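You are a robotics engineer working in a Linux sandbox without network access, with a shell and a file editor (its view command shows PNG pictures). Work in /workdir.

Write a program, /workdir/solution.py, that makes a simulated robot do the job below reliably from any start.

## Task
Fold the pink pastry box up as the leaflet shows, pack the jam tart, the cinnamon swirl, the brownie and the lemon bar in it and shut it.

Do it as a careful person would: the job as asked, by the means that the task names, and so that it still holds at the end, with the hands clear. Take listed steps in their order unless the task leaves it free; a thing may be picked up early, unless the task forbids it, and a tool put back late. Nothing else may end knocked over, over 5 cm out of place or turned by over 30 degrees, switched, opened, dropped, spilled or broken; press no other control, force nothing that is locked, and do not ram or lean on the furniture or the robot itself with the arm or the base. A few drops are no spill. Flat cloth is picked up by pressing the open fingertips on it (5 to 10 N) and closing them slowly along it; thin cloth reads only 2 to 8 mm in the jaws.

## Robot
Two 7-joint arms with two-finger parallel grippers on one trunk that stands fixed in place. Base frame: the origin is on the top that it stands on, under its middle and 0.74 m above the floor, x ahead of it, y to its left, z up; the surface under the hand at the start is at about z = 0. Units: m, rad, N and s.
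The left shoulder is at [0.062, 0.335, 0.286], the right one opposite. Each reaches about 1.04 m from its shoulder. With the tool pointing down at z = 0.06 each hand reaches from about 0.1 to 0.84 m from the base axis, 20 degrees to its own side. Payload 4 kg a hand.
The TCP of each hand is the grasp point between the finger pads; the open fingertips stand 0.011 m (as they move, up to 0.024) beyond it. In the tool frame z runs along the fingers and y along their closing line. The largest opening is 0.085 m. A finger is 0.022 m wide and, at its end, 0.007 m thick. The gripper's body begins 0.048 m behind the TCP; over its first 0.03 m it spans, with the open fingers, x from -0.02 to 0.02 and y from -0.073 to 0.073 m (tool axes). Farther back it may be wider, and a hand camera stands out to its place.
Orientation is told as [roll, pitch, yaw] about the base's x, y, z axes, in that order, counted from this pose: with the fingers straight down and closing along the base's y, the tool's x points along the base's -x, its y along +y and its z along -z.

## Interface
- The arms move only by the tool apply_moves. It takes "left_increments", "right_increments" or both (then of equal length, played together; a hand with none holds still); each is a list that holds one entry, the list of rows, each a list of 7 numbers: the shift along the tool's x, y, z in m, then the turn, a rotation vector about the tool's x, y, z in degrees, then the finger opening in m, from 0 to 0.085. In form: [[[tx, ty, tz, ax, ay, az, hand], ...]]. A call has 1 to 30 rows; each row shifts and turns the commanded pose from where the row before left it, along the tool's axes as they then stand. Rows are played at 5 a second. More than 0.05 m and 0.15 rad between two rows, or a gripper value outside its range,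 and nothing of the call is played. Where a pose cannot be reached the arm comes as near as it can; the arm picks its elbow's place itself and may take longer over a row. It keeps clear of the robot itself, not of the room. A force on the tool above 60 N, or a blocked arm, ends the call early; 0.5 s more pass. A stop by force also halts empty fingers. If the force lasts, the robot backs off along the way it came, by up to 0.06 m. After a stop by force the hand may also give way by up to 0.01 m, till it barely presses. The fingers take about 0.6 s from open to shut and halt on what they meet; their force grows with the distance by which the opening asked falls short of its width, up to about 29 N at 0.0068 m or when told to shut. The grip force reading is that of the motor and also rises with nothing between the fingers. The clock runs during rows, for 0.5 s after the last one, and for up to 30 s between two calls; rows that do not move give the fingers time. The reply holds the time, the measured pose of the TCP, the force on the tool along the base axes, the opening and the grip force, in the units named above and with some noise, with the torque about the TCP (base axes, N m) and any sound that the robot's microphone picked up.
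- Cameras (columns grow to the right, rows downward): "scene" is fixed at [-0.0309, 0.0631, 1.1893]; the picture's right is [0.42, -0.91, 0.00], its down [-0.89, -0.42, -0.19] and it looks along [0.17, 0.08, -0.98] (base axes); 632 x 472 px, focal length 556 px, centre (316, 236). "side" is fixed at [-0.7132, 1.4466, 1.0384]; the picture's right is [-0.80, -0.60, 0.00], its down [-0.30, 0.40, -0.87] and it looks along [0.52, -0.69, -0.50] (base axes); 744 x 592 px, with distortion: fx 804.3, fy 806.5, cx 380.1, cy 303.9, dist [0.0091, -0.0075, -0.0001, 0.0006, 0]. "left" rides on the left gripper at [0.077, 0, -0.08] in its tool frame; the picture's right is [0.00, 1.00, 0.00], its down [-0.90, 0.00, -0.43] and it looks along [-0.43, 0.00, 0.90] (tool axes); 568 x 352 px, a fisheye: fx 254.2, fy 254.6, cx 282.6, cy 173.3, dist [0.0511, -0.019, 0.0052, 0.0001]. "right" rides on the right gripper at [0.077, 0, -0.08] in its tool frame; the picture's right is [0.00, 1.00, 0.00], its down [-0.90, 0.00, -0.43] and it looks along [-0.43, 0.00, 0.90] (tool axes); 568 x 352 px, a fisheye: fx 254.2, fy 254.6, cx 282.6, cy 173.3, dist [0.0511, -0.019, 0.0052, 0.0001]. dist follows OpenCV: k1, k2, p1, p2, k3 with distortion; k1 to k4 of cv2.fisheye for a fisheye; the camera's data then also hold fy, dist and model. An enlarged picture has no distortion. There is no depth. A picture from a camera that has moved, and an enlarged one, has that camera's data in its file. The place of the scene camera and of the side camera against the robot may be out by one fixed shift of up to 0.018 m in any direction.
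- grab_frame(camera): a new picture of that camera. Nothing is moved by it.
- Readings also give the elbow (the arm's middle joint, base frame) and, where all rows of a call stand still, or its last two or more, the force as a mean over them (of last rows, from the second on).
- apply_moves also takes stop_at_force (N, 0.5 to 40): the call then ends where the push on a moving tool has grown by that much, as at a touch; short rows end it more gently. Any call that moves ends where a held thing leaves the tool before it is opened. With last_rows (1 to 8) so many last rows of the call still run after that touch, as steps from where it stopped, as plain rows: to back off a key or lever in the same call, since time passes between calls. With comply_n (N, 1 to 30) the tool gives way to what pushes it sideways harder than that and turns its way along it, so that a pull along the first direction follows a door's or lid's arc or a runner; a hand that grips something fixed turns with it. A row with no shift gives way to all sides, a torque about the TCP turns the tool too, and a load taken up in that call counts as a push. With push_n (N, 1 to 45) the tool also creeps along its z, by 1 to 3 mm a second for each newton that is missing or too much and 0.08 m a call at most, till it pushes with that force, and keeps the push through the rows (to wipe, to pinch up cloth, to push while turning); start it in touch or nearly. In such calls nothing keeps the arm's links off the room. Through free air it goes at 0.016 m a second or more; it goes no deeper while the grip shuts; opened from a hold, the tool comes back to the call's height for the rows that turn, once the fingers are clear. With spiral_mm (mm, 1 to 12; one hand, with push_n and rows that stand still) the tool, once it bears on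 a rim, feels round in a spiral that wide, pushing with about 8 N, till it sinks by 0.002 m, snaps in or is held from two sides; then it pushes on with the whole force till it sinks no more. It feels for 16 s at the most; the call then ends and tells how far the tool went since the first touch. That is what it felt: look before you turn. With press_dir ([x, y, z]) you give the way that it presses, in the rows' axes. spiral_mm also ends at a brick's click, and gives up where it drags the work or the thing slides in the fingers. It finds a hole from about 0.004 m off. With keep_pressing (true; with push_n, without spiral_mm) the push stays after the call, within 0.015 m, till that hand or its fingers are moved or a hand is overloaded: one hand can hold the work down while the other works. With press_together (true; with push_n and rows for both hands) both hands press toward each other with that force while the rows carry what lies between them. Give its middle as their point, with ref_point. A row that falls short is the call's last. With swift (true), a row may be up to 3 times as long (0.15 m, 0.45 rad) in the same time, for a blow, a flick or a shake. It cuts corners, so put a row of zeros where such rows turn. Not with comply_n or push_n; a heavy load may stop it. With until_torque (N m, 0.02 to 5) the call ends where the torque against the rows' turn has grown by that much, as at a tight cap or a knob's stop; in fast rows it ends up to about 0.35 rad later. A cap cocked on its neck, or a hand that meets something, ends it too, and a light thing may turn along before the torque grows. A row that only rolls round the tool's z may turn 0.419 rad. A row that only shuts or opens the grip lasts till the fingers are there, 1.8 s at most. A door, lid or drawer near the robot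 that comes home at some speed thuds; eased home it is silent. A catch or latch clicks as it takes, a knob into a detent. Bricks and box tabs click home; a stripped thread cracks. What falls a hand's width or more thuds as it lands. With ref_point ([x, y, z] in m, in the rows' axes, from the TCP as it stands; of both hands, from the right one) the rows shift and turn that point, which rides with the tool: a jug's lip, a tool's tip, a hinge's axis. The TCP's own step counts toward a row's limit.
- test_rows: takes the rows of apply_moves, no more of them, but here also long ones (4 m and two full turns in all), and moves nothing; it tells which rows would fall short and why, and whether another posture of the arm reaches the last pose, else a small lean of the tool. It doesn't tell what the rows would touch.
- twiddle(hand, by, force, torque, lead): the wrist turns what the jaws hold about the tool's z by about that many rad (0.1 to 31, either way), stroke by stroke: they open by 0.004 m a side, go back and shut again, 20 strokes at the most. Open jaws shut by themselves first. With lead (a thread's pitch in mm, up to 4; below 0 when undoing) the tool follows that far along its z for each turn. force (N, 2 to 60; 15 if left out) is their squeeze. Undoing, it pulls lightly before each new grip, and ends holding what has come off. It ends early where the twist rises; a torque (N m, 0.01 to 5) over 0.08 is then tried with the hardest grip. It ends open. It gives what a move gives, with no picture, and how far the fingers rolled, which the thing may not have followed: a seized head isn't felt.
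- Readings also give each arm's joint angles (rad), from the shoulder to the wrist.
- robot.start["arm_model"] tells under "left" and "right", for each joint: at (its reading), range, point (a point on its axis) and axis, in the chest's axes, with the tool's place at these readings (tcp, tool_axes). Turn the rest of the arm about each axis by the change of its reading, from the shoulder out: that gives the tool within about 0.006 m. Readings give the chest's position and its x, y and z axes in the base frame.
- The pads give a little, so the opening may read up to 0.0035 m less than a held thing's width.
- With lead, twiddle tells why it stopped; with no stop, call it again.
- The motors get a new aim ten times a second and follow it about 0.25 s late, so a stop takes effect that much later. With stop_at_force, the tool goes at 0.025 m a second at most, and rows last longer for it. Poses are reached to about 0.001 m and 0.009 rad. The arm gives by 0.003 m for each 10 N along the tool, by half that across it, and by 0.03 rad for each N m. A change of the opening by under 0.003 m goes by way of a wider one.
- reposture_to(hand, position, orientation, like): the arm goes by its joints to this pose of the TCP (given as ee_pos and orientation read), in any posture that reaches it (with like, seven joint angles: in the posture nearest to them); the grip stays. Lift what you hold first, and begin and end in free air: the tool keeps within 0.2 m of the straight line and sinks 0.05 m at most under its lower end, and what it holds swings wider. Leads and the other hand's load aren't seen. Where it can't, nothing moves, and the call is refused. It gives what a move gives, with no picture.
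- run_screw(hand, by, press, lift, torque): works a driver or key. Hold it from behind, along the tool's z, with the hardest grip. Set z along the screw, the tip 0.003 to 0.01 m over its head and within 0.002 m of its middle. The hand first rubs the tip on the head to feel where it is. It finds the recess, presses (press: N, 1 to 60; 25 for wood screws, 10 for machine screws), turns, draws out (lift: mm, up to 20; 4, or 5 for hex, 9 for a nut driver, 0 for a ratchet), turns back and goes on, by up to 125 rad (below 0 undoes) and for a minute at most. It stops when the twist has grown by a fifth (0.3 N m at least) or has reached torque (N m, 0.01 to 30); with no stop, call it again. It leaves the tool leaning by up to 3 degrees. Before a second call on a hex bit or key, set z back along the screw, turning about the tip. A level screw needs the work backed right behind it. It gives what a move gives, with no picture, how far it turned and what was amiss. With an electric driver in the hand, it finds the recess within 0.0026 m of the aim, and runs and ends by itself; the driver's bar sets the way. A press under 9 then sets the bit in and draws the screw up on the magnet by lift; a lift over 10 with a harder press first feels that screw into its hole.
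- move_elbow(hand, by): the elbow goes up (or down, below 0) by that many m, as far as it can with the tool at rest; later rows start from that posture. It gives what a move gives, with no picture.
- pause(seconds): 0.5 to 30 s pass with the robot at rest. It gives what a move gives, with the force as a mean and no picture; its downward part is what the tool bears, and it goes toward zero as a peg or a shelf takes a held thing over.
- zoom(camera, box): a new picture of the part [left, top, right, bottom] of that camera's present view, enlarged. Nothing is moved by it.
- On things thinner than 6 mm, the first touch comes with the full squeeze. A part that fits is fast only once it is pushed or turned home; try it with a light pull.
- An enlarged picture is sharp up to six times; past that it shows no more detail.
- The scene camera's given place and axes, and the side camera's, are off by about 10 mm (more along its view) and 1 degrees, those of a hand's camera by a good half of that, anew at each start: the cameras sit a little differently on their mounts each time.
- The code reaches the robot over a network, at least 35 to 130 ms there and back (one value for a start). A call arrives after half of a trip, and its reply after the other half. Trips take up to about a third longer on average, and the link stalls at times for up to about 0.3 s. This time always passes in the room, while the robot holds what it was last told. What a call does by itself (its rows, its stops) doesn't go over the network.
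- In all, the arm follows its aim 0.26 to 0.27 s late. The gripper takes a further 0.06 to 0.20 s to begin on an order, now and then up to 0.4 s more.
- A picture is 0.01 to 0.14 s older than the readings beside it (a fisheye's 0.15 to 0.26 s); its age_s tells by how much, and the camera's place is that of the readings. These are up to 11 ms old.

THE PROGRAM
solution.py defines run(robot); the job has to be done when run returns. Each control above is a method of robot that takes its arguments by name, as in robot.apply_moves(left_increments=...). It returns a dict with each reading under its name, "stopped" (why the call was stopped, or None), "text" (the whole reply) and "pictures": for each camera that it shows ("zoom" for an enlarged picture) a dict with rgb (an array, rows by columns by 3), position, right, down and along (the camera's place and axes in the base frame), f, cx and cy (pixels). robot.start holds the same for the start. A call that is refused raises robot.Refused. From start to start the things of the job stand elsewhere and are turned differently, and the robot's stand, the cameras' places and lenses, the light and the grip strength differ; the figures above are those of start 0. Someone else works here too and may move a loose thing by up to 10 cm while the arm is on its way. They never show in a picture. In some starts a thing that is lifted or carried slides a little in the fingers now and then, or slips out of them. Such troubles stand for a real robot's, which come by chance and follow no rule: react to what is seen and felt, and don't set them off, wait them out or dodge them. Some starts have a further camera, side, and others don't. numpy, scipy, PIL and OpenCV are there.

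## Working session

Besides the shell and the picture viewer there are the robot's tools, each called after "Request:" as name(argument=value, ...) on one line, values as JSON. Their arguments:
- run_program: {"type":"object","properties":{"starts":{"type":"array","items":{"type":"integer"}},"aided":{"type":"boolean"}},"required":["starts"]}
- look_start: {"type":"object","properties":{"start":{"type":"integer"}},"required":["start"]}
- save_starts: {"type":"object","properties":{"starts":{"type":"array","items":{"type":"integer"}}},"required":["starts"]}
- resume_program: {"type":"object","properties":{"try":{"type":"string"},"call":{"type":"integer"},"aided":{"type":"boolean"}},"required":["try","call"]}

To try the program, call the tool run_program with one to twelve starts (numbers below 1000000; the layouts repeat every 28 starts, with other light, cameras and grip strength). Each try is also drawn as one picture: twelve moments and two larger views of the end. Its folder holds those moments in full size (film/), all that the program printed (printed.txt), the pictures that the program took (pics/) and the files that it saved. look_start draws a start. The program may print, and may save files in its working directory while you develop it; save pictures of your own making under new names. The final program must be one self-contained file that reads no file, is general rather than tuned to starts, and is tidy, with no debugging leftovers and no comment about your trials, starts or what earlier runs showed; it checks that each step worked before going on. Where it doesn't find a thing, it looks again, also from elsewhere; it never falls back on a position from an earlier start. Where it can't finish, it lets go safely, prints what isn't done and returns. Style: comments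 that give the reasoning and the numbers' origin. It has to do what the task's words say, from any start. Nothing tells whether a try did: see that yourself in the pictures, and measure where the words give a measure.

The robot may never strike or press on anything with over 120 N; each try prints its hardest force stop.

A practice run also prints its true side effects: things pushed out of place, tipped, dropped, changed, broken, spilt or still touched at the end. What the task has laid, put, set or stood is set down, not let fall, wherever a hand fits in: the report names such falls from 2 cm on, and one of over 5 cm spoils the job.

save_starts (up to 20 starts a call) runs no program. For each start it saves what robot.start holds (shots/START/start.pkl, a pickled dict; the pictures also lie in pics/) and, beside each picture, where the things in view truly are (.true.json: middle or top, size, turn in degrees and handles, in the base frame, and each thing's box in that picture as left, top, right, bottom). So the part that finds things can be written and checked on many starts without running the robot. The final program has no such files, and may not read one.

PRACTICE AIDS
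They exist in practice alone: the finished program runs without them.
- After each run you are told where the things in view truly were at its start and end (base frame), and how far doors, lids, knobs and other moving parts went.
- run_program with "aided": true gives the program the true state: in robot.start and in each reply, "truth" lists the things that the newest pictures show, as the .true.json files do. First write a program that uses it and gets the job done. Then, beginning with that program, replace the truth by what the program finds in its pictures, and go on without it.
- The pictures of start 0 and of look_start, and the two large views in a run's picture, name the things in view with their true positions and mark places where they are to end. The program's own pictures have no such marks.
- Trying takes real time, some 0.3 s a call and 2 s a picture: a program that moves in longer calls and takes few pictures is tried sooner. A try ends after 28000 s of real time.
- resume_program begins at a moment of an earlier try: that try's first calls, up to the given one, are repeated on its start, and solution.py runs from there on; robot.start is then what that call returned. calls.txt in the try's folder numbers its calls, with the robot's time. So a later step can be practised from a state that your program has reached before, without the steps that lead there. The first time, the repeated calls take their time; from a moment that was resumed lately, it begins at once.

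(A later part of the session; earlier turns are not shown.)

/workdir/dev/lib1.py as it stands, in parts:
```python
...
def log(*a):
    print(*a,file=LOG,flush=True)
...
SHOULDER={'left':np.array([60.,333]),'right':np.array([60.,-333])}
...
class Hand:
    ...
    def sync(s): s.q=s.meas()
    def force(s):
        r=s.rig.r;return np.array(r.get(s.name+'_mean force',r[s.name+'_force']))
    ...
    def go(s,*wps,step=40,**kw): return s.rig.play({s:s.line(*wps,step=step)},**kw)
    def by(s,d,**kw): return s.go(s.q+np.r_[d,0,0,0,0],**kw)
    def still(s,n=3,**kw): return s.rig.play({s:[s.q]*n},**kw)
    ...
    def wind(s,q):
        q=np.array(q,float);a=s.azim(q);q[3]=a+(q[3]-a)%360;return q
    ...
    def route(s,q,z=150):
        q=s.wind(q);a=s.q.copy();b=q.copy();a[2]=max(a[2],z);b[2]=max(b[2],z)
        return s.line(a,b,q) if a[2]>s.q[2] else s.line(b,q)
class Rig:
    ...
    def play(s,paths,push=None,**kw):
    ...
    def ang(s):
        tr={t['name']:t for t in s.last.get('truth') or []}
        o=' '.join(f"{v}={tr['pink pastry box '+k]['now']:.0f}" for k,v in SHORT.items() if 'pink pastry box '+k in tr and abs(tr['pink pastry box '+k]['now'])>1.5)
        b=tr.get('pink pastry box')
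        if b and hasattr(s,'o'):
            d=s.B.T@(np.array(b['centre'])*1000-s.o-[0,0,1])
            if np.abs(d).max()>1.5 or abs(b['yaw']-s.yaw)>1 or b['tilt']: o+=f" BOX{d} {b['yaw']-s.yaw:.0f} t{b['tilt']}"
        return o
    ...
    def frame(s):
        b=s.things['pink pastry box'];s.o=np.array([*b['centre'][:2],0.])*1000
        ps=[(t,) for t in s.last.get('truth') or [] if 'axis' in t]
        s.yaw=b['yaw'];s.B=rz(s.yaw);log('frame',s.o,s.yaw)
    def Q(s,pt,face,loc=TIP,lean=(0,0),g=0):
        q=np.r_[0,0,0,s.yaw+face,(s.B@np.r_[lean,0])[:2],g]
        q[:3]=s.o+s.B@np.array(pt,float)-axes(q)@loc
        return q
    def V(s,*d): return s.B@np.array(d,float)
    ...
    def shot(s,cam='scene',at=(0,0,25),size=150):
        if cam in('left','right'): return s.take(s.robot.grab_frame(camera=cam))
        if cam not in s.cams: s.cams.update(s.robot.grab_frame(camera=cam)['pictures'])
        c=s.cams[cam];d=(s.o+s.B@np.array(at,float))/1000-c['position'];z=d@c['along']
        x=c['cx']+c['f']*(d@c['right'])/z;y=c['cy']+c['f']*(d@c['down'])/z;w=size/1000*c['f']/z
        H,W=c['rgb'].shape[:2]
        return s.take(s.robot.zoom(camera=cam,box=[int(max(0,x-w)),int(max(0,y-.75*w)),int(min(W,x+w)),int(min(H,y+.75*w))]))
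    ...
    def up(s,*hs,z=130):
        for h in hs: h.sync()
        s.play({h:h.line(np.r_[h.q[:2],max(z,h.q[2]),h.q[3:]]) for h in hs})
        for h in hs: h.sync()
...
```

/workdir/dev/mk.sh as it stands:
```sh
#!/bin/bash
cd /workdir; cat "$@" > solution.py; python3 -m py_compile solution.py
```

Request:
run_program(starts=[6,9,15,1,3,25], aided=true)

```text
start 6: the program ran to its end; ended at 29 s after 18 calls; force stops 0; side effects: none; picture: runs/034_start6/film.png
truly, at the start (base frame, m): pink pastry box middle [0.214, -0.008, 0.001], turned -92.0 degrees; jam tart middle [0.354, -0.253, 0.018], turned 130.0 degrees; pink pastry box inside top [0.215, -0.008, 0.002], turned -92.0 degrees; cinnamon swirl middle [0.297, -0.191, 0.019], turned 170.0 degrees; brownie middle [0.28, -0.311, 0.018], turned 138.0 degrees; lemon bar middle [0.225, -0.249, 0.018], turned 50.0 degrees; pink pastry box lid middle [0.399, -0.016, 0.001], turned to 0.0 degrees (shut 90.0, open 0.0); pink pastry box right lid wing middle [0.398, -0.114, 0.001], turned to -0.0 degrees (shut 90.0, open 0.0); pink pastry box back wall middle [0.308, -0.012, 0.001], turned to 0.0 degrees (shut 90.0, open 0.0); pink pastry box right back ear middle [0.303, -0.12, 0.001], turned to -0.0 degrees (shut 90.0, open 0.0); pink pastry box lid flap middle [0.485, -0.02, 0.001], turned to 0.0 degrees (shut 90.0, open 0.0); pink pastry box left lid wing middle [0.406, 0.082, 0.001], turned to 0.0 degrees (shut 90.0, open 0.0); pink pastry box left back ear middle [0.312, 0.095, 0.001], turned to 0.0 degrees (shut 90.0, open 0.0); pink pastry box right side middle [0.21, -0.116, 0.001], turned to -0.1 degrees (shut 90.0, open 0.0); serving slate middle [0.29, -0.251,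 0.005], turned 130.0 degrees; pink pastry box left side middle [0.219, 0.1, 0.001], turned to -0.0 degrees (shut 90.0, open 0.0)
truly, at the end (base frame, m): pink pastry box middle [0.256, 0.068, 0.001], turned -97.0 degrees; jam tart middle [0.356, -0.249, 0.017], turned 129.0 degrees; pink pastry box inside top [0.257, 0.067, 0.002], turned -97.0 degrees; cinnamon swirl middle [0.3, -0.187, 0.017], turned 169.0 degrees; brownie middle [0.282, -0.307, 0.017], turned 137.0 degrees; lemon bar middle [0.228, -0.244, 0.017], turned 49.0 degrees; pink pastry box back wall middle [0.349, 0.056, 0.001], turned to 0.0 degrees (shut 90.0, open 0.0); pink pastry box left back ear middle [0.362, 0.163, 0.001], turned to 0.2 degrees (shut 90.0, open 0.0); pink pastry box left side middle [0.269, 0.175, 0.001], turned to 0.2 degrees (shut 90.0, open 0.0); pink pastry box lid middle [0.439, 0.045, 0.001], turned to -0.0 degrees (shut 90.0, open 0.0); pink pastry box right back ear middle [0.335, -0.051, 0.001], turned to 0.2 degrees (shut 90.0, open 0.0); pink pastry box left lid wing middle [0.454, 0.142, 0.001], turned to 0.0 degrees (shut 90.0, open 0.0); pink pastry box right side middle [0.242, -0.04, 0.001], turned to 0.2 degrees (shut 90.0, open 0.0); pink pastry box front wall middle [0.162, 0.079, 0.001], turned to 0.0 degrees (shut 90.0, open 0.0); pink pastry box left front ear middle [0.176, 0.186, 0.001], turned to 0.1 degrees (shut 90.0, open 0.0); pink pastry box wall top middle [0.133, 0.083, 0.001], turned to 0.0 degrees (shut 90.0, open 0.0)
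truly, parts that move: pink pastry box lid turns from 90 (shut) to 0 (open) degrees: 0 at the start, -0.2 to 0 on the way, -0 at the end; pink pastry box right lid wing turns from 90 (shut) to 0 (open) degrees: -0 at the start, -0 to -0 on the way, -0 at the end; pink pastry box back wall turns from 90 (shut) to 0 (open) degrees: 0 at the start, 0 to 0.2 on the way, 0 at the end; pink pastry box right back ear turns from 90 (shut) to 0 (open) degrees: -0 at the start, -0 to 0.2 on the way, 0.2 at the end; pink pastry box lid flap turns from 90 (shut) to 0 (open) degrees: 0 at the start, 0 to 0 on the way, 0 at the end; pink pastry box left lid wing turns from 90 (shut) to 0 (open) degrees: 0 at the start, 0 to 0 on the way, 0 at the end; pink pastry box left back ear turns from 90 (shut) to 0 (open) degrees: 0 at the start, 0 to 0.2 on the way, 0.2 at the end; pink pastry box right side turns from 90 (shut) to 0 (open) degrees: -0.1 at the start, -0.1 to 0.2 on the way, 0.2 at the end

start 9: the program ran to its end; ended at 40 s after 20 calls; force stops 1, the hardest at 60 N; side effects: none; picture: runs/034_start9/film.png
truly, at the start (base frame, m): pink pastry box middle [0.163, 0.117, 0.001], turned -107.0 degrees; jam tart middle [0.219, -0.152, 0.017], turned 82.0 degrees; pink pastry box inside top [0.164, 0.117, 0.002], turned -107.0 degrees; cinnamon swirl middle [0.227, -0.068, 0.019], turned 122.0 degrees; brownie middle [0.127, -0.137, 0.018], turned 90.0 degrees; lemon bar middle [0.136, -0.055, 0.019], turned 2.0 degrees; pink pastry box lid flap middle [0.422, 0.038, 0.001], turned to -0.0 degrees (shut 90.0, open 0.0); pink pastry box left lid wing middle [0.372, 0.156, 0.001], turned to 0.0 degrees (shut 90.0, open 0.0); pink pastry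 box lid middle [0.34, 0.063, 0.001], turned to 0.0 degrees (shut 90.0, open 0.0); pink pastry box right lid wing middle [0.314, -0.032, 0.001], turned to -0.0 degrees (shut 90.0, open 0.0); pink pastry box left back ear middle [0.284, 0.193, 0.001], turned to 0.0 degrees (shut 90.0, open 0.0); pink pastry box back wall middle [0.253, 0.09, 0.001], turned to 0.0 degrees (shut 90.0, open 0.0); pink pastry box right back ear middle [0.221, -0.013, 0.001], turned to 0.0 degrees (shut 90.0, open 0.0); pink pastry box left side middle [0.195, 0.221, 0.001], turned to -0.0 degrees (shut 90.0, open 0.0); serving slate middle [0.178, -0.104, 0.005], turned 82.0 degrees; pink pastry box right side middle [0.131, 0.014, 0.001], turned to -0.1 degrees (shut 90.0, open 0.0)
truly, at the end (base frame, m): pink pastry box middle [0.194, 0.138, 0.001], turned -116.0 degrees; jam tart middle [0.22, -0.151, 0.017], turned 82.0 degrees; pink pastry box inside top [0.195, 0.137, 0.002], turned -116.0 degrees; cinnamon swirl middle [0.227, -0.067, 0.019], turned 122.0 degrees; brownie middle [0.127, -0.136, 0.018], turned 90.0 degrees; lemon bar middle [0.136, -0.054, 0.018], turned 2.0 degrees; pink pastry box back wall middle [0.279, 0.096, 0.001], turned to -0.0 degrees (shut 90.0, open 0.0); pink pastry box left back ear middle [0.326, 0.193, 0.001], turned to 0.3 degrees (shut 90.0, open 0.0); pink pastry box lid middle [0.36, 0.056, 0.001], turned to 0.0 degrees (shut 90.0, open 0.0); pink pastry box left side middle [0.242, 0.235, 0.001], turned to 0.5 degrees (shut 90.0, open 0.0); pink pastry box left lid wing middle [0.406, 0.142, 0.001], turned to 0.1 degrees (shut 90.0, open 0.0); pink pastry box right back ear middle [0.23, 0.0, 0.001], turned to -0.1 degrees (shut 90.0, open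 0.0); pink pastry box right side middle [0.146, 0.041, 0.001], turned to -0.1 degrees (shut 90.0, open 0.0); pink pastry box right lid wing middle [0.319, -0.034, 0.001], turned to -0.1 degrees (shut 90.0, open 0.0); pink pastry box front wall middle [0.11, 0.18, 0.001], turned to 0.0 degrees (shut 90.0, open 0.0); pink pastry box lid flap middle [0.437, 0.017, 0.001], turned to -0.0 degrees (shut 90.0, open 0.0)
truly, parts that move: pink pastry box lid flap turns from 90 (shut) to 0 (open) degrees: -0 at the start, -0 to -0 on the way, -0 at the end; pink pastry box left lid wing turns from 90 (shut) to 0 (open) degrees: 0 at the start, 0 to 0.1 on the way, 0.1 at the end; pink pastry box lid turns from 90 (shut) to 0 (open) degrees: 0 at the start, -0.1 to 0 on the way, 0 at the end; pink pastry box right lid wing turns from 90 (shut) to 0 (open) degrees: -0 at the start, -0.2 to -0 on the way, -0.1 at the end; pink pastry box left back ear turns from 90 (shut) to 0 (open) degrees: 0 at the start, 0 to 0.3 on the way, 0.3 at the end; pink pastry box back wall turns from 90 (shut) to 0 (open) degrees: 0 at the start, 0 to 0.2 on the way, -0 at the end; pink pastry box right back ear turns from 90 (shut) to 0 (open) degrees: 0 at the start, -0.1 to 0.1 on the way, -0.1 at the end; pink pastry box left side turns from 90 (shut) to 0 (open) degrees: -0 at the start, -0 to 0.5 on the way, 0.5 at the end

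start 15: the program ran to its end; ended at 25 s after 16 calls; force stops 1, the hardest at 60 N; side effects: none; picture: runs/034_start15/film.png
truly, at the start (base frame, m): pink pastry box middle [0.195, 0.016, 0.001], turned -108.0 degrees; jam tart middle [0.317, -0.301, 0.017], turned 68.0 degrees; pink pastry box inside top [0.196, 0.016, 0.002], turned -108.0 degrees; cinnamon swirl middle [0.346, -0.222, 0.019], turned 108.0 degrees; brownie middle [0.231, -0.264, 0.018], turned 76.0 degrees; lemon bar middle [0.261, -0.186, 0.018], turned -12.0 degrees; pink pastry box lid flap middle [0.453, -0.065, 0.001], turned to 0.0 degrees (shut 90.0, open 0.0); pink pastry box lid middle [0.371, -0.039, 0.001], turned to 0.0 degrees (shut 90.0, open 0.0); pink pastry box right lid wing middle [0.345, -0.134, 0.001], turned to 0.0 degrees (shut 90.0, open 0.0); pink pastry box left lid wing middle [0.404, 0.053, 0.001], turned to 0.0 degrees (shut 90.0, open 0.0); pink pastry box back wall middle [0.285, -0.012, 0.001], turned to 0.0 degrees (shut 90.0, open 0.0); pink pastry box right back ear middle [0.252, -0.115, 0.001], turned to -0.0 degrees (shut 90.0, open 0.0); pink pastry box left back ear middle [0.317, 0.091, 0.001], turned to 0.0 degrees (shut 90.0, open 0.0); serving slate middle [0.289, -0.244, 0.005], turned 68.0 degrees; pink pastry box right side middle [0.162, -0.087, 0.001], turned to -0.1 degrees (shut 90.0, open 0.0); pink pastry box left side middle [0.228, 0.119, 0.001], turned to 0.0 degrees (shut 90.0, open 0.0)
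truly, at the end (base frame, m): pink pastry box middle [0.211, 0.035, 0.001], turned -107.0 degrees; jam tart middle [0.321, -0.296, 0.017], turned 62.0 degrees; pink pastry box inside top [0.212, 0.034, 0.002], turned -107.0 degrees; cinnamon swirl middle [0.357, -0.22, 0.019], turned 102.0 degrees; brownie middle [0.239, -0.25, 0.018], turned 70.0 degrees; lemon bar middle [0.276, -0.176, 0.018], turned -18.0 degrees; pink pastry box left back ear middle [0.332, 0.111, 0.002], turned to 1.1 degrees (shut 90.0, open 0.0); pink pastry box back wall middle [0.301, 0.008, 0.001], turned to 0.0 degrees (shut 90.0, open 0.0); pink pastry box left side middle [0.242, 0.138, 0.001], turned to 0.7 degrees (shut 90.0, open 0.0); pink pastry box left lid wing middle [0.42, 0.074, 0.001], turned to 0.1 degrees (shut 90.0, open 0.0); pink pastry box lid middle [0.388, -0.019, 0.001], turned to -0.0 degrees (shut 90.0, open 0.0); pink pastry box left front ear middle [0.152, 0.165, 0.001], turned to -0.0 degrees (shut 90.0, open 0.0); pink pastry box right back ear middle [0.269, -0.095, 0.001], turned to 0.0 degrees (shut 90.0, open 0.0); pink pastry box front wall middle [0.121, 0.062, 0.001], turned to -0.0 degrees (shut 90.0, open 0.0); pink pastry box right side middle [0.18, -0.069, 0.001], turned to -0.1 degrees (shut 90.0, open 0.0); pink pastry box right lid wing middle [0.363, -0.114, 0.001], turned to 0.0 degrees (shut 90.0, open 0.0)
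truly, parts that move: pink pastry box lid flap turns from 90 (shut) to 0 (open) degrees: 0 at the start, 0 to 0 on the way, 0 at the end; pink pastry box lid turns from 90 (shut) to 0 (open) degrees: 0 at the start, -0.1 to 0 on the way, -0 at the end; pink pastry box right lid wing turns from 90 (shut) to 0 (open) degrees: 0 at the start, 0 to 0 on the way, 0 at the end; pink pastry box left lid wing turns from 90 (shut) to 0 (open) degrees: 0 at the start, 0 to 0.1 on the way, 0.1 at the end; pink pastry box back wall turns from 90 (shut) to 0 (open) degrees: 0 at the start, 0 to 0.2 on the way, 0 at the end; pink pastry box right back ear turns from 90 (shut) to 0 (open) degrees: -0 at the start, -0 to 0.1 on the way, 0 at the end; pink pastry box left back ear turns from 90 (shut) to 0 (open) degrees: 0 at the start, 0 to 1.1 on the way, 1.1 at the end; pink pastry box right side turns from 90 (shut) to 0 (open) degrees: -0.1 at the start, -0.1 to -0 on the way, -0.1 at the end

start 1: the program ran to its end; ended at 28 s after 17 calls; force stops 1, the hardest at 60 N; side effects: none; picture: runs/034_start1/film.png
truly, at the start (base frame, m): pink pastry box middle [0.118, -0.16, 0.001], turned 34.0 degrees; jam tart middle [0.264, -0.563, 0.017], turned 172.0 degrees; pink pastry box inside top [0.117, -0.159, 0.002], turned 34.0 degrees; cinnamon swirl middle [0.18, -0.555, 0.017], turned -148.0 degrees; brownie middle [0.248, -0.656, 0.017], turned 180.0 degrees; lemon bar middle [0.166, -0.646, 0.017], turned 92.0 degrees; pastry box leaflet middle [0.506, 0.181, 0.133], turned -87.0 degrees; pink pastry box right side middle [0.208, -0.1, 0.001], turned to -0.0 degrees (shut 90.0, open 0.0); pink pastry box right front ear middle [0.26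, -0.179, 0.001], turned to -0.0 degrees (shut 90.0, open 0.0); pink pastry box right back ear middle [0.156, -0.023, 0.001], turned to 0.0 degrees (shut 90.0, open 0.0); serving slate middle [0.216, -0.604, 0.004], turned 172.0 degrees; pink pastry box front wall middle [0.17, -0.239, 0.001], turned to -0.0 degrees (shut 90.0, open 0.0); pink pastry box right lid wing middle [0.096, 0.051, 0.001], turned to 0.0 degrees (shut 90.0, open 0.0); pink pastry box wall top middle [0.186, -0.263, 0.001], turned to -0.0 degrees (shut 90.0, open 0.0); pink pastry box inner wall middle [0.202, -0.287, 0.001], turned to -0.0 degrees (shut 90.0, open 0.0); pink pastry box back wall middle [0.066, -0.082, 0.001], turned to -0.0 degrees (shut 90.0, open 0.0)
truly, at the end (base frame, m): pink pastry box middle [0.194, -0.148, 0.001], turned 37.0 degrees; jam tart middle [0.264, -0.563, 0.017], turned 172.0 degrees; pink pastry box inside top [0.193, -0.147, 0.002], turned 37.0 degrees; cinnamon swirl middle [0.18, -0.555, 0.017], turned -148.0 degrees; brownie middle [0.248, -0.656, 0.017], turned 180.0 degrees; lemon bar middle [0.166, -0.646, 0.017], turned 92.0 degrees; pink pastry box front wall middle [0.25, -0.223, 0.001], turned to 0.0 degrees (shut 90.0, open 0.0); pink pastry box right side middle [0.28, -0.083, 0.001], turned to 0.8 degrees (shut 90.0, open 0.0); pink pastry box wall top middle [0.268, -0.247, 0.001], turned to 0.0 degrees (shut 90.0, open 0.0); pink pastry box right front ear middle [0.336, -0.159, 0.002], turned to 0.4 degrees (shut 90.0, open 0.0); pink pastry box back wall middle [0.137, -0.072, 0.001], turned to 0.0 degrees (shut 90.0, open 0.0); pink pastry box inner wall middle [0.285, -0.27, 0.001], turned to 0.0 degrees (shut 90.0, open 0.0); pink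 pastry box left side middle [0.107, -0.213, 0.001], turned to 0.4 degrees (shut 90.0, open 0.0); pink pastry box left front ear middle [0.164, -0.288, 0.001], turned to 0.2 degrees (shut 90.0, open 0.0); pink pastry box right back ear middle [0.224, -0.008, 0.002], turned to 0.5 degrees (shut 90.0, open 0.0); pink pastry box left back ear middle [0.052, -0.137, 0.001], turned to 0.3 degrees (shut 90.0, open 0.0)
truly, parts that move: pink pastry box right side turns from 90 (shut) to 0 (open) degrees: -0 at the start, -0 to 0.9 on the way, 0.8 at the end; pink pastry box right front ear turns from 90 (shut) to 0 (open) degrees: -0 at the start, -0 to 0.4 on the way, 0.4 at the end; pink pastry box right back ear turns from 90 (shut) to 0 (open) degrees: 0 at the start, 0 to 0.5 on the way, 0.5 at the end; pink pastry box front wall turns from 90 (shut) to 0 (open) degrees: -0 at the start, -0 to 0.1 on the way, 0 at the end; pink pastry box right lid wing turns from 90 (shut) to 0 (open) degrees: 0 at the start, 0 to 0 on the way, 0 at the end; pink pastry box wall top turns from 90 (shut) to 0 (open) degrees: -0 at the start, -0 to -0 on the way, 0 at the end; pink pastry box inner wall turns from 90 (shut) to 0 (open) degrees: -0 at the start, -0 to -0 on the way, 0 at the end; pink pastry box back wall turns from 90 (shut) to 0 (open) degrees: -0 at the start, -0 to 0.1 on the way, 0 at the end

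start 3: the program ran to its end; ended at 33 s after 19 calls; force stops 0; side effects: none; picture: runs/034_start3/film.png
truly, at the start (base frame, m): pink pastry box middle [0.12, 0.17, 0.001], turned -2.0 degrees; jam tart middle [0.312, -0.17, 0.017], turned -134.0 degrees; pink pastry box inside top [0.12, 0.171, 0.002], turned -2.0 degrees; cinnamon swirl middle [0.257, -0.234, 0.017], turned -94.0 degrees; brownie middle [0.378, -0.237, 0.017], turned -126.0 degrees; lemon bar middle [0.322, -0.298, 0.017], turned 146.0 degrees; pink pastry box right front ear middle [0.225, 0.073, 0.001], turned to -0.0 degrees (shut 90.0, open 0.0); serving slate middle [0.318, -0.234, 0.004], turned -134.0 degrees; pink pastry box right side middle [0.228, 0.167, 0.001], turned to -0.0 degrees (shut 90.0, open 0.0); pink pastry box inner wall middle [0.115, 0.017, 0.001], turned to -0.0 degrees (shut 90.0, open 0.0); pink pastry box wall top middle [0.116, 0.046, 0.001], turned to -0.0 degrees (shut 90.0, open 0.0); pink pastry box front wall middle [0.117, 0.076, 0.001], turned to -0.0 degrees (shut 90.0, open 0.0); pink pastry box right back ear middle [0.23, 0.26, 0.001], turned to 0.0 degrees (shut 90.0, open 0.0); pink pastry box left front ear middle [0.009, 0.079, 0.001], turned to -0.0 degrees (shut 90.0, open 0.0); pink pastry box back wall middle [0.123, 0.264, 0.001], turned to -0.0 degrees (shut 90.0, open 0.0)
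truly, at the end (base frame, m): pink pastry box middle [0.21, 0.125, 0.001], turned -3.0 degrees; jam tart middle [0.312, -0.17, 0.017], turned -134.0 degrees; pink pastry box inside top [0.21, 0.126, 0.002], turned -3.0 degrees; cinnamon swirl middle [0.257, -0.234, 0.017], turned -94.0 degrees; brownie middle [0.378, -0.237, 0.017], turned -126.0 degrees; lemon bar middle [0.322, -0.298, 0.017], turned 146.0 degrees; pink pastry box back wall middle [0.216, 0.219, 0.001], turned to 0.0 degrees (shut 90.0, open 0.0); pink pastry box right back ear middle [0.323, 0.212, 0.001], turned to 0.3 degrees (shut 90.0, open 0.0); pink pastry box right side middle [0.318, 0.119, 0.001], turned to 0.3 degrees (shut 90.0, open 0.0); pink pastry box left back ear middle [0.108, 0.224, 0.001], turned to 0.6 degrees (shut 90.0, open 0.0); pink pastry box lid middle [0.221, 0.309, 0.001], turned to -0.0 degrees (shut 90.0, open 0.0); pink pastry box left side middle [0.102, 0.131, 0.001], turned to 0.2 degrees (shut 90.0, open 0.0); pink pastry box front wall middle [0.205, 0.031, 0.001], turned to 0.1 degrees (shut 90.0, open 0.0); pink pastry box right lid wing middle [0.319, 0.307, 0.001], turned to 0.0 degrees (shut 90.0, open 0.0); pink pastry box right front ear middle [0.312, 0.025, 0.001], turned to 0.3 degrees (shut 90.0, open 0.0); pink pastry box left lid wing middle [0.123, 0.318, 0.001], turned to 0.0 degrees (shut 90.0, open 0.0)
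truly, parts that move: pink pastry box right front ear turns from 90 (shut) to 0 (open) degrees: -0 at the start, -0 to 0.4 on the way, 0.3 at the end; pink pastry box right side turns from 90 (shut) to 0 (open) degrees: -0 at the start, -0 to 0.3 on the way, 0.3 at the end; pink pastry box inner wall turns from 90 (shut) to 0 (open) degrees: -0 at the start, -0 to -0 on the way, -0 at the end; pink pastry box wall top turns from 90 (shut) to 0 (open) degrees: -0 at the start, -0 to -0 on the way, -0 at the end; pink pastry box front wall turns from 90 (shut) to 0 (open) degrees: -0 at the start, -0 to 0.4 on the way, 0.1 at the end; pink pastry box right back ear turns from 90 (shut) to 0 (open) degrees: 0 at the start, 0 to 0.3 on the way, 0.3 at the end; pink pastry box left front ear turns from 90 (shut) to 0 (open) degrees: -0 at the start, -0 to -0 on the way, -0 at the end; pink pastry box back wall turns from 90 (shut) to 0 (open) degrees: -0 at the start, -0 to 0.4 on the way, 0 at the end

start 25: the program ran to its end; ended at 27 s after 18 calls; force stops 0; side effects: none; picture: runs/034_start25/film.png
truly, at the start (base frame, m): pink pastry box middle [0.116, -0.166, 0.001], turned 10.0 degrees; jam tart middle [0.171, -0.569, 0.017], turned -42.0 degrees; pink pastry box inside top [0.116, -0.165, 0.002], turned 10.0 degrees; cinnamon swirl middle [0.235, -0.622, 0.017], turned -2.0 degrees; brownie middle [0.235, -0.5, 0.017], turned -34.0 degrees; lemon bar middle [0.298, -0.555, 0.017], turned -122.0 degrees; pastry box leaflet middle [0.498, 0.184, 0.133], turned -96.0 degrees; pink pastry box right back ear middle [0.207, -0.056, 0.001], turned to 0.0 degrees (shut 90.0, open 0.0); pink pastry box right lid wing middle [0.181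, 0.036, 0.001], turned to 0.0 degrees (shut 90.0, open 0.0); pink pastry box right side middle [0.223, -0.148, 0.001], turned to -0.0 degrees (shut 90.0, open 0.0); serving slate middle [0.234, -0.561, 0.004], turned -42.0 degrees; pink pastry box right front ear middle [0.238, -0.24, 0.001], turned to -0.0 degrees (shut 90.0, open 0.0); pink pastry box back wall middle [0.1, -0.073, 0.001], turned to -0.0 degrees (shut 90.0, open 0.0); pink pastry box lid middle [0.085, 0.016, 0.001], turned to 0.0 degrees (shut 90.0, open 0.0); pink pastry box lid flap middle [0.071, 0.102, 0.001], turned to 0.0 degrees (shut 90.0, open 0.0); pink pastry box front wall middle [0.132, -0.259, 0.001], turned to -0.0 degrees (shut 90.0, open 0.0)
truly, at the end (base frame, m): pink pastry box middle [0.217, -0.136, 0.001], turned 11.0 degrees; jam tart middle [0.171, -0.569, 0.017], turned -42.0 degrees; pink pastry box inside top [0.217, -0.135, 0.002], turned 11.0 degrees; cinnamon swirl middle [0.235, -0.622, 0.017], turned -2.0 degrees; brownie middle [0.235, -0.5, 0.017], turned -34.0 degrees; lemon bar middle [0.298, -0.555, 0.017], turned -122.0 degrees; pink pastry box back wall middle [0.199, -0.044, 0.001], turned to 0.0 degrees (shut 90.0, open 0.0); pink pastry box right side middle [0.323, -0.116, 0.001], turned to 0.6 degrees (shut 90.0, open 0.0); pink pastry box right back ear middle [0.305, -0.024, 0.002], turned to 0.5 degrees (shut 90.0, open 0.0); pink pastry box left side middle [0.111, -0.157, 0.001], turned to 0.6 degrees (shut 90.0, open 0.0); pink pastry box left back ear middle [0.094, -0.065, 0.002], turned to 0.9 degrees (shut 90.0, open 0.0); pink pastry box front wall middle [0.235, -0.229, 0.001], turned to 0.0 degrees (shut 90.0, open 0.0); pink pastry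 box lid middle [0.182, 0.045, 0.001], turned to -0.0 degrees (shut 90.0, open 0.0); pink pastry box right front ear middle [0.341, -0.208, 0.002], turned to 0.4 degrees (shut 90.0, open 0.0); pink pastry box right lid wing middle [0.278, 0.067, 0.001], turned to 0.1 degrees (shut 90.0, open 0.0); pink pastry box wall top middle [0.24, -0.258, 0.001], turned to -0.0 degrees (shut 90.0, open 0.0)
truly, parts that move: pink pastry box right back ear turns from 90 (shut) to 0 (open) degrees: 0 at the start, 0 to 0.5 on the way, 0.5 at the end; pink pastry box right lid wing turns from 90 (shut) to 0 (open) degrees: 0 at the start, 0 to 0.1 on the way, 0.1 at the end; pink pastry box right side turns from 90 (shut) to 0 (open) degrees: -0 at the start, -0 to 0.6 on the way, 0.6 at the end; pink pastry box right front ear turns from 90 (shut) to 0 (open) degrees: -0 at the start, -0 to 0.5 on the way, 0.4 at the end; pink pastry box back wall turns from 90 (shut) to 0 (open) degrees: -0 at the start, -0 to 0.3 on the way, 0 at the end; pink pastry box lid turns from 90 (shut) to 0 (open) degrees: 0 at the start, -0.2 to 0 on the way, -0 at the end; pink pastry box lid flap turns from 90 (shut) to 0 (open) degrees: 0 at the start, 0 to 0 on the way, 0 at the end; pink pastry box front wall turns from 90 (shut) to 0 (open) degrees: -0 at the start, -0 to 0.5 on the way, 0 at the end
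```

```bash
cd /workdir; for s in 6 9 15 1 3 25; do echo "== $s"; cut -c1-200 runs/034_start$s/log.txt | grep -v "^frame\|serving"; done
```

```text
== 6
left 40 [254.   -9.4  30.  180.    0.    0.    0. ]
down [15.5] [ 1.2 39.9  2. ] F [ 0.8 -0.3  0. ] 
8 moved 0.5 [1. 0. 0.] -1.0 F [-2.1 -3.6  7.4] slate [0. 0. 0.] 
20 moved 27.01 [14. 23.  0.] -4.0 F [ -3.5 -10.   19. ] slate [0. 0. 0.] 
35 moved 27.51 [15. 23.  0.] 0.0 F [ -4.9 -12.1  34.2] slate [0. 0. 0.] 
8 moved 31.23 [12. 29.  0.] 0.0 F [-0.6 -1.7  7.3] slate [0. 0. 0.] 
== 9
right 40 [201.3 105.3  30.  180.    0.    0.    0. ]
down [26.7] [-0.3 42.1  1.9] F [-0.   0.4  0.5] 
8 moved 5.65 [5. 3. 0.] -2.0 F [-5.5 -2.9  8.6] slate [0. 0. 0.] 
20 moved 24.15 [21. 14.  0.] -6.0 F [-6.5 -5.2 18.6] slate [0. 0. 0.] 
   TXT stops so far: 1, the hardest at 60 N
   TXT stopped in row 3 (right hand): the force on the tool passed its limit at 60 N (the readings are from after the stop); the commanded pose is now the measured one
35 moved 3.7499999999999996 [3. 3. 0.] -1.0 F [ 0.7 -1.2  2.2] slate [0. 0. 0.] 
   TXT stops so far: 1, the hardest at 60 N
   TXT stops so far: 1, the hardest at 60 N
8 moved 2.1999999999999997 [2. 1. 0.] 0.0 F [-4.   0.   6.5] slate [0. 0. 0.] 
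   TXT stops so far: 1, the hardest at 60 N
== 15
left 60 [252.1  -2.5  30.  180.    0.    0.    0. ]
down [12.7] [-0.1 60.3  1.9] F [-0.5  0.3  0.3] 
8 moved 0.87 [0. 1. 0.] 0.0 F [-0.8 -3.1  6.8] slate [0. 0. 0.] 
20 moved 9.59 [7. 7. 0.] 1.0 F [-3.4 -9.1 18.3] slate [0. 0. 0.] 
   TXT stops so far: 1, the hardest at 60 N
   TXT stopped in row 6 (left hand): the force on the tool passed its limit at 60 N (the readings are from after the stop); the commanded pose is now the measured one
35 moved 14.07 [ 9. 11.  0.] 0.0 F [ 0.1 -0.1  2.1] slate [0. 0. 0.] 
   TXT stops so far: 1, the hardest at 60 N
   TXT stops so far: 1, the hardest at 60 N
8 moved 0.0 [0. 0. 0.] 0.0 F [-1.3 -3.3  6.1] slate [0. 0. 0.] 
   TXT stops so far: 1, the hardest at 60 N
== 1
left -20 [ 129.2 -176.6   30.   180.     0.     0.     0. ]
down [14.9] [ -0.1 -19.5   1.9] F [-0.3  0.7  0.9] 
8 moved 19.098882268061004 [19.  3.  0.] 0.0 F [-2.5 -0.8  8.2] slate [0. 0. 0.] 
20 moved 21.023294359709737 [21.  3.  0.] 2.0 F [-6.4 -2.4 16.5] slate [0. 0. 0.] 
   TXT stops so far: 1, the hardest at 60 N
   TXT stopped in row 6 (left hand): the force on the tool passed its limit at 60 N (the readings are from after the stop); the commanded pose is now the measured one
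35 moved 15.250058084763541 [15.  3.  0.] 0.0 F [-0.6  0.9  1.2] slate [0. 0. 0.] 
   TXT stops so far: 1, the hardest at 60 N
   TXT stops so far: 1, the hardest at 60 N
8 moved 21.023294359709737 [21.  3.  0.] 1.0 F [-1.3  0.1  8.5] slate [0. 0. 0.] 
   TXT stops so far: 1, the hardest at 60 N
== 3
right 60 [122.1 230.   30.  180.    0.    0.    0. ]
down [20.3] [ 1.7 60.3  1.9] F [1.5 0.2 1.7] 
8 moved 17.885360521846945 [16. -8.  0.] 0.0 F [-1.6  0.4  7.7] slate [0. 0. 0.] 
20 moved 24.086181268808033 [23. -8.  0.] 0.0 F [-8.4  4.5 20.6] slate [0. 0. 0.] 
35 moved 23.62217427413748 [23. -7.  0.] 0.0 F [-13.3   6.2  35.9] slate [0. 0. 0.] 
8 moved 35.01143687059661 [ 28. -22.   0.] -1.0 F [-1.9  1.9  7.9] slate [0. 0. 0.] 
== 25
left 40 [ 109.1 -126.6   30.   180.     0.     0.     0. ]
down [14.3] [ 0.8 41.3  1.9] F [ 0.3 -0.5 -0.4] 
8 moved 21.54086657597957 [21.  5.  0.] 0.0 F [-4.5 -1.4  9.5] slate [0. 0. 0.] 
20 moved 26.613508456226832 [26.  6.  0.] 0.0 F [-4.5 -1.9 18.5] slate [0. 0. 0.] 
35 moved 25.068496052559972 [25.  4.  0.] 0.0 F [-9.6 -2.8 33.7] slate [0. 0. 0.] 
8 moved 31.837972364580086 [29. 14.  0.] 1.0 F [-2.6  0.5  7.9] slate [0. 0. 0.] 
```

```bash
cd /workdir; cat > dev/e19.py <<'E'
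def run(robot):
    r=Rig(robot);L,R=r.L,r.R
    for h in(R,L):
        if h.q[2]<300: h.by([0,0,300-h.q[2]])
    R.go(R.wind([280,-330,380,90,0,0,0]),step=50);r.shot('right')
    L.go(L.wind([300,150,380,20,0,0,0]),step=50);r.shot('left')
    r.frame();S=lambda:np.r_[np.array(r.things['serving slate']['centre'][:2])*1000,r.things['serving slate']['yaw']]
    sl=S();log(r.B.T@(np.r_[sl[:2],0]-r.o),sl[2]-r.yaw)
    v=float(np.clip((r.B.T@(np.r_[sl[:2],0]-r.o))[1],-40,200))
    p=r.o+r.V(0,v,0)
    h=L if np.linalg.norm(p[:2]-SHOULDER['left'])>380 else R
    o=R if h is L else L
    o.go(o.wind([330,-380 if o is R else 380,380,90 if o is R else -90,0,0,0]),step=50)
    for k in range(4):
        q=r.Q((50,v,6),180-r.yaw);log(h.name,v,q)
        r.play({h:h.route(q,z=60)});h.sync();h.by([0,0,-20],step=2,stop_at_force=3)
        d=r.V(-1,0,0);f=24
        o0=r.o.copy();y0=r.yaw
        h.still(5,push=[0,0,-f]);log(h.force())
        if k%2: h.by(d*40,step=4)
        else: h.by(d*40,step=4,push=[0,0,-f])
        F=h.force();r.up(h,z=150);r.shot(h.name)
        r.frame()
        log(f,'moved',(r.o-o0)@d,r.o-o0,r.yaw-y0,'F',F,'slate',S()-sl,r.ang())
E
dev/mk.sh dev/lib1.py dev/e19.py
```

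```text
(no output)
```

Request:
run_program(starts=[6,9,15], aided=true)

```text
start 6: the program ran to its end; ended at 45 s after 31 calls; force stops 0; side effects: none; picture: runs/035_start6/film.png
truly, at the start (base frame, m): pink pastry box middle [0.214, -0.008, 0.001], turned -92.0 degrees; jam tart middle [0.354, -0.253, 0.018], turned 130.0 degrees; pink pastry box inside top [0.215, -0.008, 0.002], turned -92.0 degrees; cinnamon swirl middle [0.297, -0.191, 0.019], turned 170.0 degrees; brownie middle [0.28, -0.311, 0.018], turned 138.0 degrees; lemon bar middle [0.225, -0.249, 0.018], turned 50.0 degrees; pink pastry box lid middle [0.399, -0.016, 0.001], turned to 0.0 degrees (shut 90.0, open 0.0); pink pastry box right lid wing middle [0.398, -0.114, 0.001], turned to -0.0 degrees (shut 90.0, open 0.0); pink pastry box back wall middle [0.308, -0.012, 0.001], turned to 0.0 degrees (shut 90.0, open 0.0); pink pastry box right back ear middle [0.303, -0.12, 0.001], turned to -0.0 degrees (shut 90.0, open 0.0); pink pastry box lid flap middle [0.485, -0.02, 0.001], turned to 0.0 degrees (shut 90.0, open 0.0); pink pastry box left lid wing middle [0.406, 0.082, 0.001], turned to 0.0 degrees (shut 90.0, open 0.0); pink pastry box left back ear middle [0.312, 0.095, 0.001], turned to 0.0 degrees (shut 90.0, open 0.0); pink pastry box right side middle [0.21, -0.116, 0.001], turned to -0.1 degrees (shut 90.0, open 0.0); serving slate middle [0.29, -0.251, 0.005], turned 130.0 degrees; pink pastry box left side middle [0.219, 0.1, 0.001], turned to -0.0 degrees (shut 90.0, open 0.0)
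truly, at the end (base frame, m): pink pastry box middle [0.231, 0.125, 0.001], turned -93.0 degrees; jam tart middle [0.353, -0.251, 0.017], turned 130.0 degrees; pink pastry box inside top [0.233, 0.125, 0.002], turned -93.0 degrees; cinnamon swirl middle [0.296, -0.189, 0.017], turned 170.0 degrees; brownie middle [0.28, -0.31, 0.017], turned 138.0 degrees; lemon bar middle [0.225, -0.247, 0.017], turned 50.0 degrees; pink pastry box back wall middle [0.325, 0.12, 0.001], turned to 0.1 degrees (shut 90.0, open 0.0); pink pastry box right back ear middle [0.319, 0.012, 0.001], turned to 0.2 degrees (shut 90.0, open 0.0); pink pastry box right side middle [0.225, 0.017, 0.001], turned to 0.1 degrees (shut 90.0, open 0.0); pink pastry box lid middle [0.416, 0.115, 0.001], turned to -0.1 degrees (shut 90.0, open 0.0); pink pastry box right lid wing middle [0.414, 0.017, 0.001], turned to 0.4 degrees (shut 90.0, open 0.0); pink pastry box left back ear middle [0.331, 0.228, 0.001], turned to 0.1 degrees (shut 90.0, open 0.0); pink pastry box left side middle [0.237, 0.233, 0.001], turned to 0.2 degrees (shut 90.0, open 0.0); pink pastry box left lid wing middle [0.425, 0.213, 0.001], turned to 0.1 degrees (shut 90.0, open 0.0); pink pastry box front wall middle [0.137, 0.13, 0.001], turned to -0.0 degrees (shut 90.0, open 0.0); pink pastry box right front ear middle [0.132, 0.023, 0.001], turned to -0.0 degrees (shut 90.0, open 0.0)
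truly, parts that move: pink pastry box lid turns from 90 (shut) to 0 (open) degrees: 0 at the start, -0.1 to 0 on the way, -0.1 at the end; pink pastry box right lid wing turns from 90 (shut) to 0 (open) degrees: -0 at the start, -0 to 0.5 on the way, 0.4 at the end; pink pastry box back wall turns from 90 (shut) to 0 (open) degrees: 0 at the start, 0 to 0.1 on the way, 0.1 at the end; pink pastry box right back ear turns from 90 (shut) to 0 (open) degrees: -0 at the start, -0 to 0.2 on the way, 0.2 at the end; pink pastry box lid flap turns from 90 (shut) to 0 (open) degrees: 0 at the start, 0 to 0 on the way, 0 at the end; pink pastry box left lid wing turns from 90 (shut) to 0 (open) degrees: 0 at the start, 0 to 0.1 on the way, 0.1 at the end; pink pastry box left back ear turns from 90 (shut) to 0 (open) degrees: 0 at the start, 0 to 0.1 on the way, 0.1 at the end; pink pastry box right side turns from 90 (shut) to 0 (open) degrees: -0.1 at the start, -0.1 to 0.1 on the way, 0.1 at the end

start 9: the program ran to its end; ended at 61 s after 33 calls; force stops 0; side effects: none; picture: runs/035_start9/film.png
truly, at the start (base frame, m): pink pastry box middle [0.163, 0.117, 0.001], turned -107.0 degrees; jam tart middle [0.219, -0.152, 0.017], turned 82.0 degrees; pink pastry box inside top [0.164, 0.117, 0.002], turned -107.0 degrees; cinnamon swirl middle [0.227, -0.068, 0.019], turned 122.0 degrees; brownie middle [0.127, -0.137, 0.018], turned 90.0 degrees; lemon bar middle [0.136, -0.055, 0.019], turned 2.0 degrees; pink pastry box lid flap middle [0.422, 0.038, 0.001], turned to -0.0 degrees (shut 90.0, open 0.0); pink pastry box left lid wing middle [0.372, 0.156, 0.001], turned to 0.0 degrees (shut 90.0, open 0.0); pink pastry box lid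 middle [0.34, 0.063, 0.001], turned to 0.0 degrees (shut 90.0, open 0.0); pink pastry box right lid wing middle [0.314, -0.032, 0.001], turned to -0.0 degrees (shut 90.0, open 0.0); pink pastry box left back ear middle [0.284, 0.193, 0.001], turned to 0.0 degrees (shut 90.0, open 0.0); pink pastry box back wall middle [0.253, 0.09, 0.001], turned to 0.0 degrees (shut 90.0, open 0.0); pink pastry box right back ear middle [0.221, -0.013, 0.001], turned to 0.0 degrees (shut 90.0, open 0.0); pink pastry box left side middle [0.195, 0.221, 0.001], turned to -0.0 degrees (shut 90.0, open 0.0); serving slate middle [0.178, -0.104, 0.005], turned 82.0 degrees; pink pastry box right side middle [0.131, 0.014, 0.001], turned to -0.1 degrees (shut 90.0, open 0.0)
truly, at the end (base frame, m): pink pastry box middle [0.214, 0.262, 0.001], turned -108.0 degrees; jam tart middle [0.219, -0.148, 0.017], turned 83.0 degrees; pink pastry box inside top [0.215, 0.262, 0.002], turned -108.0 degrees; cinnamon swirl middle [0.225, -0.065, 0.017], turned 123.0 degrees; brownie middle [0.126, -0.135, 0.017], turned 91.0 degrees; lemon bar middle [0.134, -0.053, 0.017], turned 3.0 degrees; pink pastry box back wall middle [0.303, 0.233, 0.001], turned to 0.0 degrees (shut 90.0, open 0.0); pink pastry box right back ear middle [0.269, 0.131, 0.001], turned to 0.3 degrees (shut 90.0, open 0.0); pink pastry box right side middle [0.18, 0.16, 0.001], turned to 0.2 degrees (shut 90.0, open 0.0); pink pastry box lid middle [0.389, 0.205, 0.001], turned to 0.0 degrees (shut 90.0, open 0.0); pink pastry box right lid wing middle [0.362, 0.11, 0.001], turned to 0.4 degrees (shut 90.0, open 0.0); pink pastry box left back ear middle [0.336, 0.335, 0.002], turned to 0.3 degrees (shut 90.0, open 0.0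); pink pastry box left side middle [0.248, 0.365, 0.001], turned to 0.9 degrees (shut 90.0, open 0.0); pink pastry box front wall middle [0.124, 0.292, 0.001], turned to -0.0 degrees (shut 90.0, open 0.0); pink pastry box left lid wing middle [0.423, 0.297, 0.001], turned to 1.1 degrees (shut 90.0, open 0.0); pink pastry box right front ear middle [0.091, 0.189, 0.001], turned to -0.0 degrees (shut 90.0, open 0.0)
truly, parts that move: pink pastry box lid flap turns from 90 (shut) to 0 (open) degrees: -0 at the start, -0 to -0 on the way, -0 at the end; pink pastry box left lid wing turns from 90 (shut) to 0 (open) degrees: 0 at the start, 0 to 1.1 on the way, 1.1 at the end; pink pastry box lid turns from 90 (shut) to 0 (open) degrees: 0 at the start, 0 to 0 on the way, 0 at the end; pink pastry box right lid wing turns from 90 (shut) to 0 (open) degrees: -0 at the start, -0 to 0.4 on the way, 0.4 at the end; pink pastry box left back ear turns from 90 (shut) to 0 (open) degrees: 0 at the start, 0 to 0.3 on the way, 0.3 at the end; pink pastry box back wall turns from 90 (shut) to 0 (open) degrees: 0 at the start, 0 to 0.1 on the way, 0 at the end; pink pastry box right back ear turns from 90 (shut) to 0 (open) degrees: 0 at the start, 0 to 0.3 on the way, 0.3 at the end; pink pastry box left side turns from 90 (shut) to 0 (open) degrees: -0 at the start, -0 to 1 on the way, 0.9 at the end

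start 15: the program ran to its end; ended at 43 s after 29 calls; force stops 0; side effects: none; picture: runs/035_start15/film.png
truly, at the start (base frame, m): pink pastry box middle [0.195, 0.016, 0.001], turned -108.0 degrees; jam tart middle [0.317, -0.301, 0.017], turned 68.0 degrees; pink pastry box inside top [0.196, 0.016, 0.002], turned -108.0 degrees; cinnamon swirl middle [0.346, -0.222, 0.019], turned 108.0 degrees; brownie middle [0.231, -0.264, 0.018], turned 76.0 degrees; lemon bar middle [0.261, -0.186, 0.018], turned -12.0 degrees; pink pastry box lid flap middle [0.453, -0.065, 0.001], turned to 0.0 degrees (shut 90.0, open 0.0); pink pastry box lid middle [0.371, -0.039, 0.001], turned to 0.0 degrees (shut 90.0, open 0.0); pink pastry box right lid wing middle [0.345, -0.134, 0.001], turned to 0.0 degrees (shut 90.0, open 0.0); pink pastry box left lid wing middle [0.404, 0.053, 0.001], turned to 0.0 degrees (shut 90.0, open 0.0); pink pastry box back wall middle [0.285, -0.012, 0.001], turned to 0.0 degrees (shut 90.0, open 0.0); pink pastry box right back ear middle [0.252, -0.115, 0.001], turned to -0.0 degrees (shut 90.0, open 0.0); pink pastry box left back ear middle [0.317, 0.091, 0.001], turned to 0.0 degrees (shut 90.0, open 0.0); serving slate middle [0.289, -0.244, 0.005], turned 68.0 degrees; pink pastry box right side middle [0.162, -0.087, 0.001], turned to -0.1 degrees (shut 90.0, open 0.0); pink pastry box left side middle [0.228, 0.119, 0.001], turned to 0.0 degrees (shut 90.0, open 0.0)
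truly, at the end (base frame, m): pink pastry box middle [0.197, 0.021, 0.001], turned -104.0 degrees; jam tart middle [0.32, -0.3, 0.017], turned 65.0 degrees; pink pastry box inside top [0.198, 0.021, 0.002], turned -104.0 degrees; cinnamon swirl middle [0.352, -0.222, 0.019], turned 105.0 degrees; brownie middle [0.236, -0.258, 0.018], turned 73.0 degrees; lemon bar middle [0.27, -0.182, 0.018], turned -15.0 degrees; pink pastry box lid middle [0.376, -0.024, 0.001], turned to 0.0 degrees (shut 90.0, open 0.0); pink pastry box right lid wing middle [0.355, -0.12, 0.001], turned to 0.5 degrees (shut 90.0, open 0.0); pink pastry box back wall middle [0.288, -0.002, 0.001], turned to 0.0 degrees (shut 90.0, open 0.0); pink pastry box lid flap middle [0.459, -0.045, 0.001], turned to 0.2 degrees (shut 90.0, open 0.0); pink pastry box left lid wing middle [0.403, 0.07, 0.001], turned to 0.3 degrees (shut 90.0, open 0.0); pink pastry box right back ear middle [0.261, -0.106, 0.001], turned to 0.0 degrees (shut 90.0, open 0.0); pink pastry box left back ear middle [0.314, 0.103, 0.001], turned to 0.0 degrees (shut 90.0, open 0.0); pink pastry box right side middle [0.17, -0.084, 0.001], turned to -0.1 degrees (shut 90.0, open 0.0); serving slate middle [0.295, -0.241, 0.005], turned 65.0 degrees; pink pastry box left side middle [0.223, 0.126, 0.001], turned to 0.1 degrees (shut 90.0, open 0.0)
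truly, parts that move: pink pastry box lid flap turns from 90 (shut) to 0 (open) degrees: 0 at the start, 0 to 0.2 on the way, 0.2 at the end; pink pastry box lid turns from 90 (shut) to 0 (open) degrees: 0 at the start, 0 to 0.1 on the way, 0 at the end; pink pastry box right lid wing turns from 90 (shut) to 0 (open) degrees: 0 at the start, 0 to 0.5 on the way, 0.5 at the end; pink pastry box left lid wing turns from 90 (shut) to 0 (open) degrees: 0 at the start, 0 to 0.3 on the way, 0.3 at the end; pink pastry box back wall turns from 90 (shut) to 0 (open) degrees: 0 at the start, -0.1 to 0 on the way, 0 at the end; pink pastry box right back ear turns from 90 (shut) to 0 (open) degrees: -0 at the start, -0 to -0 on the way, 0 at the end; pink pastry box left back ear turns from 90 (shut) to 0 (open) degrees: 0 at the start, 0 to 0 on the way, 0 at the end; pink pastry box right side turns from 90 (shut) to 0 (open) degrees: -0.1 at the start, -0.1 to -0 on the way, -0.1 at the end
```

```bash
cd /workdir; for s in 6 9 15; do echo "== $s"; cut -c1-200 runs/035_start$s/log.txt | grep -v "^frame\|serving"; done
```

```text
== 6
[240.2  84.4   0. ] 222.0
left 84.43428055215898 [296.6 -60.9  30.  180.    0.    0.    0. ]
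[-3.2  5.3 19.8]
24 moved 32.120104451421064 [ 4. 32.  0.] -1.0 F [ -0.7 -11.3  24.5] slate [0. 0. 0.] 
left 84.43428055215898 [299.7 -30.4  30.  180.    0.    0.    0. ]
[-3.3  5.  20.2]
24 moved 35.16137754138186 [ 4. 35.  0.] 0.0 F [-1.1 -9.7 22.1] slate [0. 0. 0.] 
left 84.43428055215898 [303.7   4.6  30.  180.    0.    0.    0. ]
[-3.   4.7 19.9]
24 moved 31.219195358606513 [ 5. 31.  0.] 0.0 F [-1.1 -9.9 25.9] slate [0. 0. 0.] 
left 84.43428055215898 [308.7  35.6  30.  180.    0.    0.    0. ]
[-2.9  3.7 20.2]
24 moved 35.16137754138186 [ 4. 35.  0.] 0.0 F [-0.1 -7.8 20. ] slate [0. 0. 0.] 
== 9
[207.  79.   0.] 189.0
right 78.95871808317031 [223.9  46.1  30.  180.    0.    0.    0. ]
[-0.6 -6.  20.6]
24 moved 37.935431671342116 [12. 36.  0.] -1.0 F [-2.4 -9.3 24.3] slate [0. 0. 0.] 
right 78.95871808317031 [234.6  81.   30.  180.    0.    0.    0. ]
[-1.5 -5.9 20.4]
24 moved 40.466385540465104 [14. 38.  0.] 0.0 F [-3.3 -8.9 24.3] slate [0. 0. 0.] 
right 78.95871808317031 [248.6 119.   30.  180.    0.    0.    0. ]
[-2.5 -5.5 19.8]
24 moved 38.89729503542006 [12. 37.  0.] 0.0 F [-2.8 -8.9 23. ] slate [0. 0. 0.] 
right 78.95871808317031 [260.6 156.   30.  180.    0.    0.    0. ]
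[-2.2 -6.1 19.9]
24 moved 36.35314248090954 [13. 34.  0.] 0.0 F [-3.1 -8.2 23.6] slate [0. 0. 0.] 
== 15
[218.2 169.7   0. ] 176.0
left 169.7437310692308 [341. -84.  30. 180.   0.   0.   0.]
[-2.6  5.3 19.5]
24 moved 1.9021130325903073 [0. 2. 0.] 2.0 F [ -3.9 -11.8  23.9] slate [ 1.  1. -1.] 
left 169.7437310692308 [344.4 -76.9  30.  180.    0.    0.    0. ]
[-3.9  5.5 20. ]
24 moved 0.0 [0. 0. 0.] 0.0 F [ -2.9 -10.   20.3] slate [ 2.  1. -2.] 
left 169.7437310692308 [344.4 -76.9  30.  180.    0.    0.    0. ]
[-5.4  5.8 20.1]
24 moved 2.198160747693637 [1. 2. 0.] 1.0 F [ -4.  -10.2  22.8] slate [ 4.  2. -2.] 
left 169.7437310692308 [347.  -72.2  30.  180.    0.    0.    0. ]
[-4.6  6.  20.3]
24 moved 1.224744871391589 [1. 1. 0.] 1.0 F [-3.1 -9.3 19.6] slate [ 6.  3. -3.] 
```

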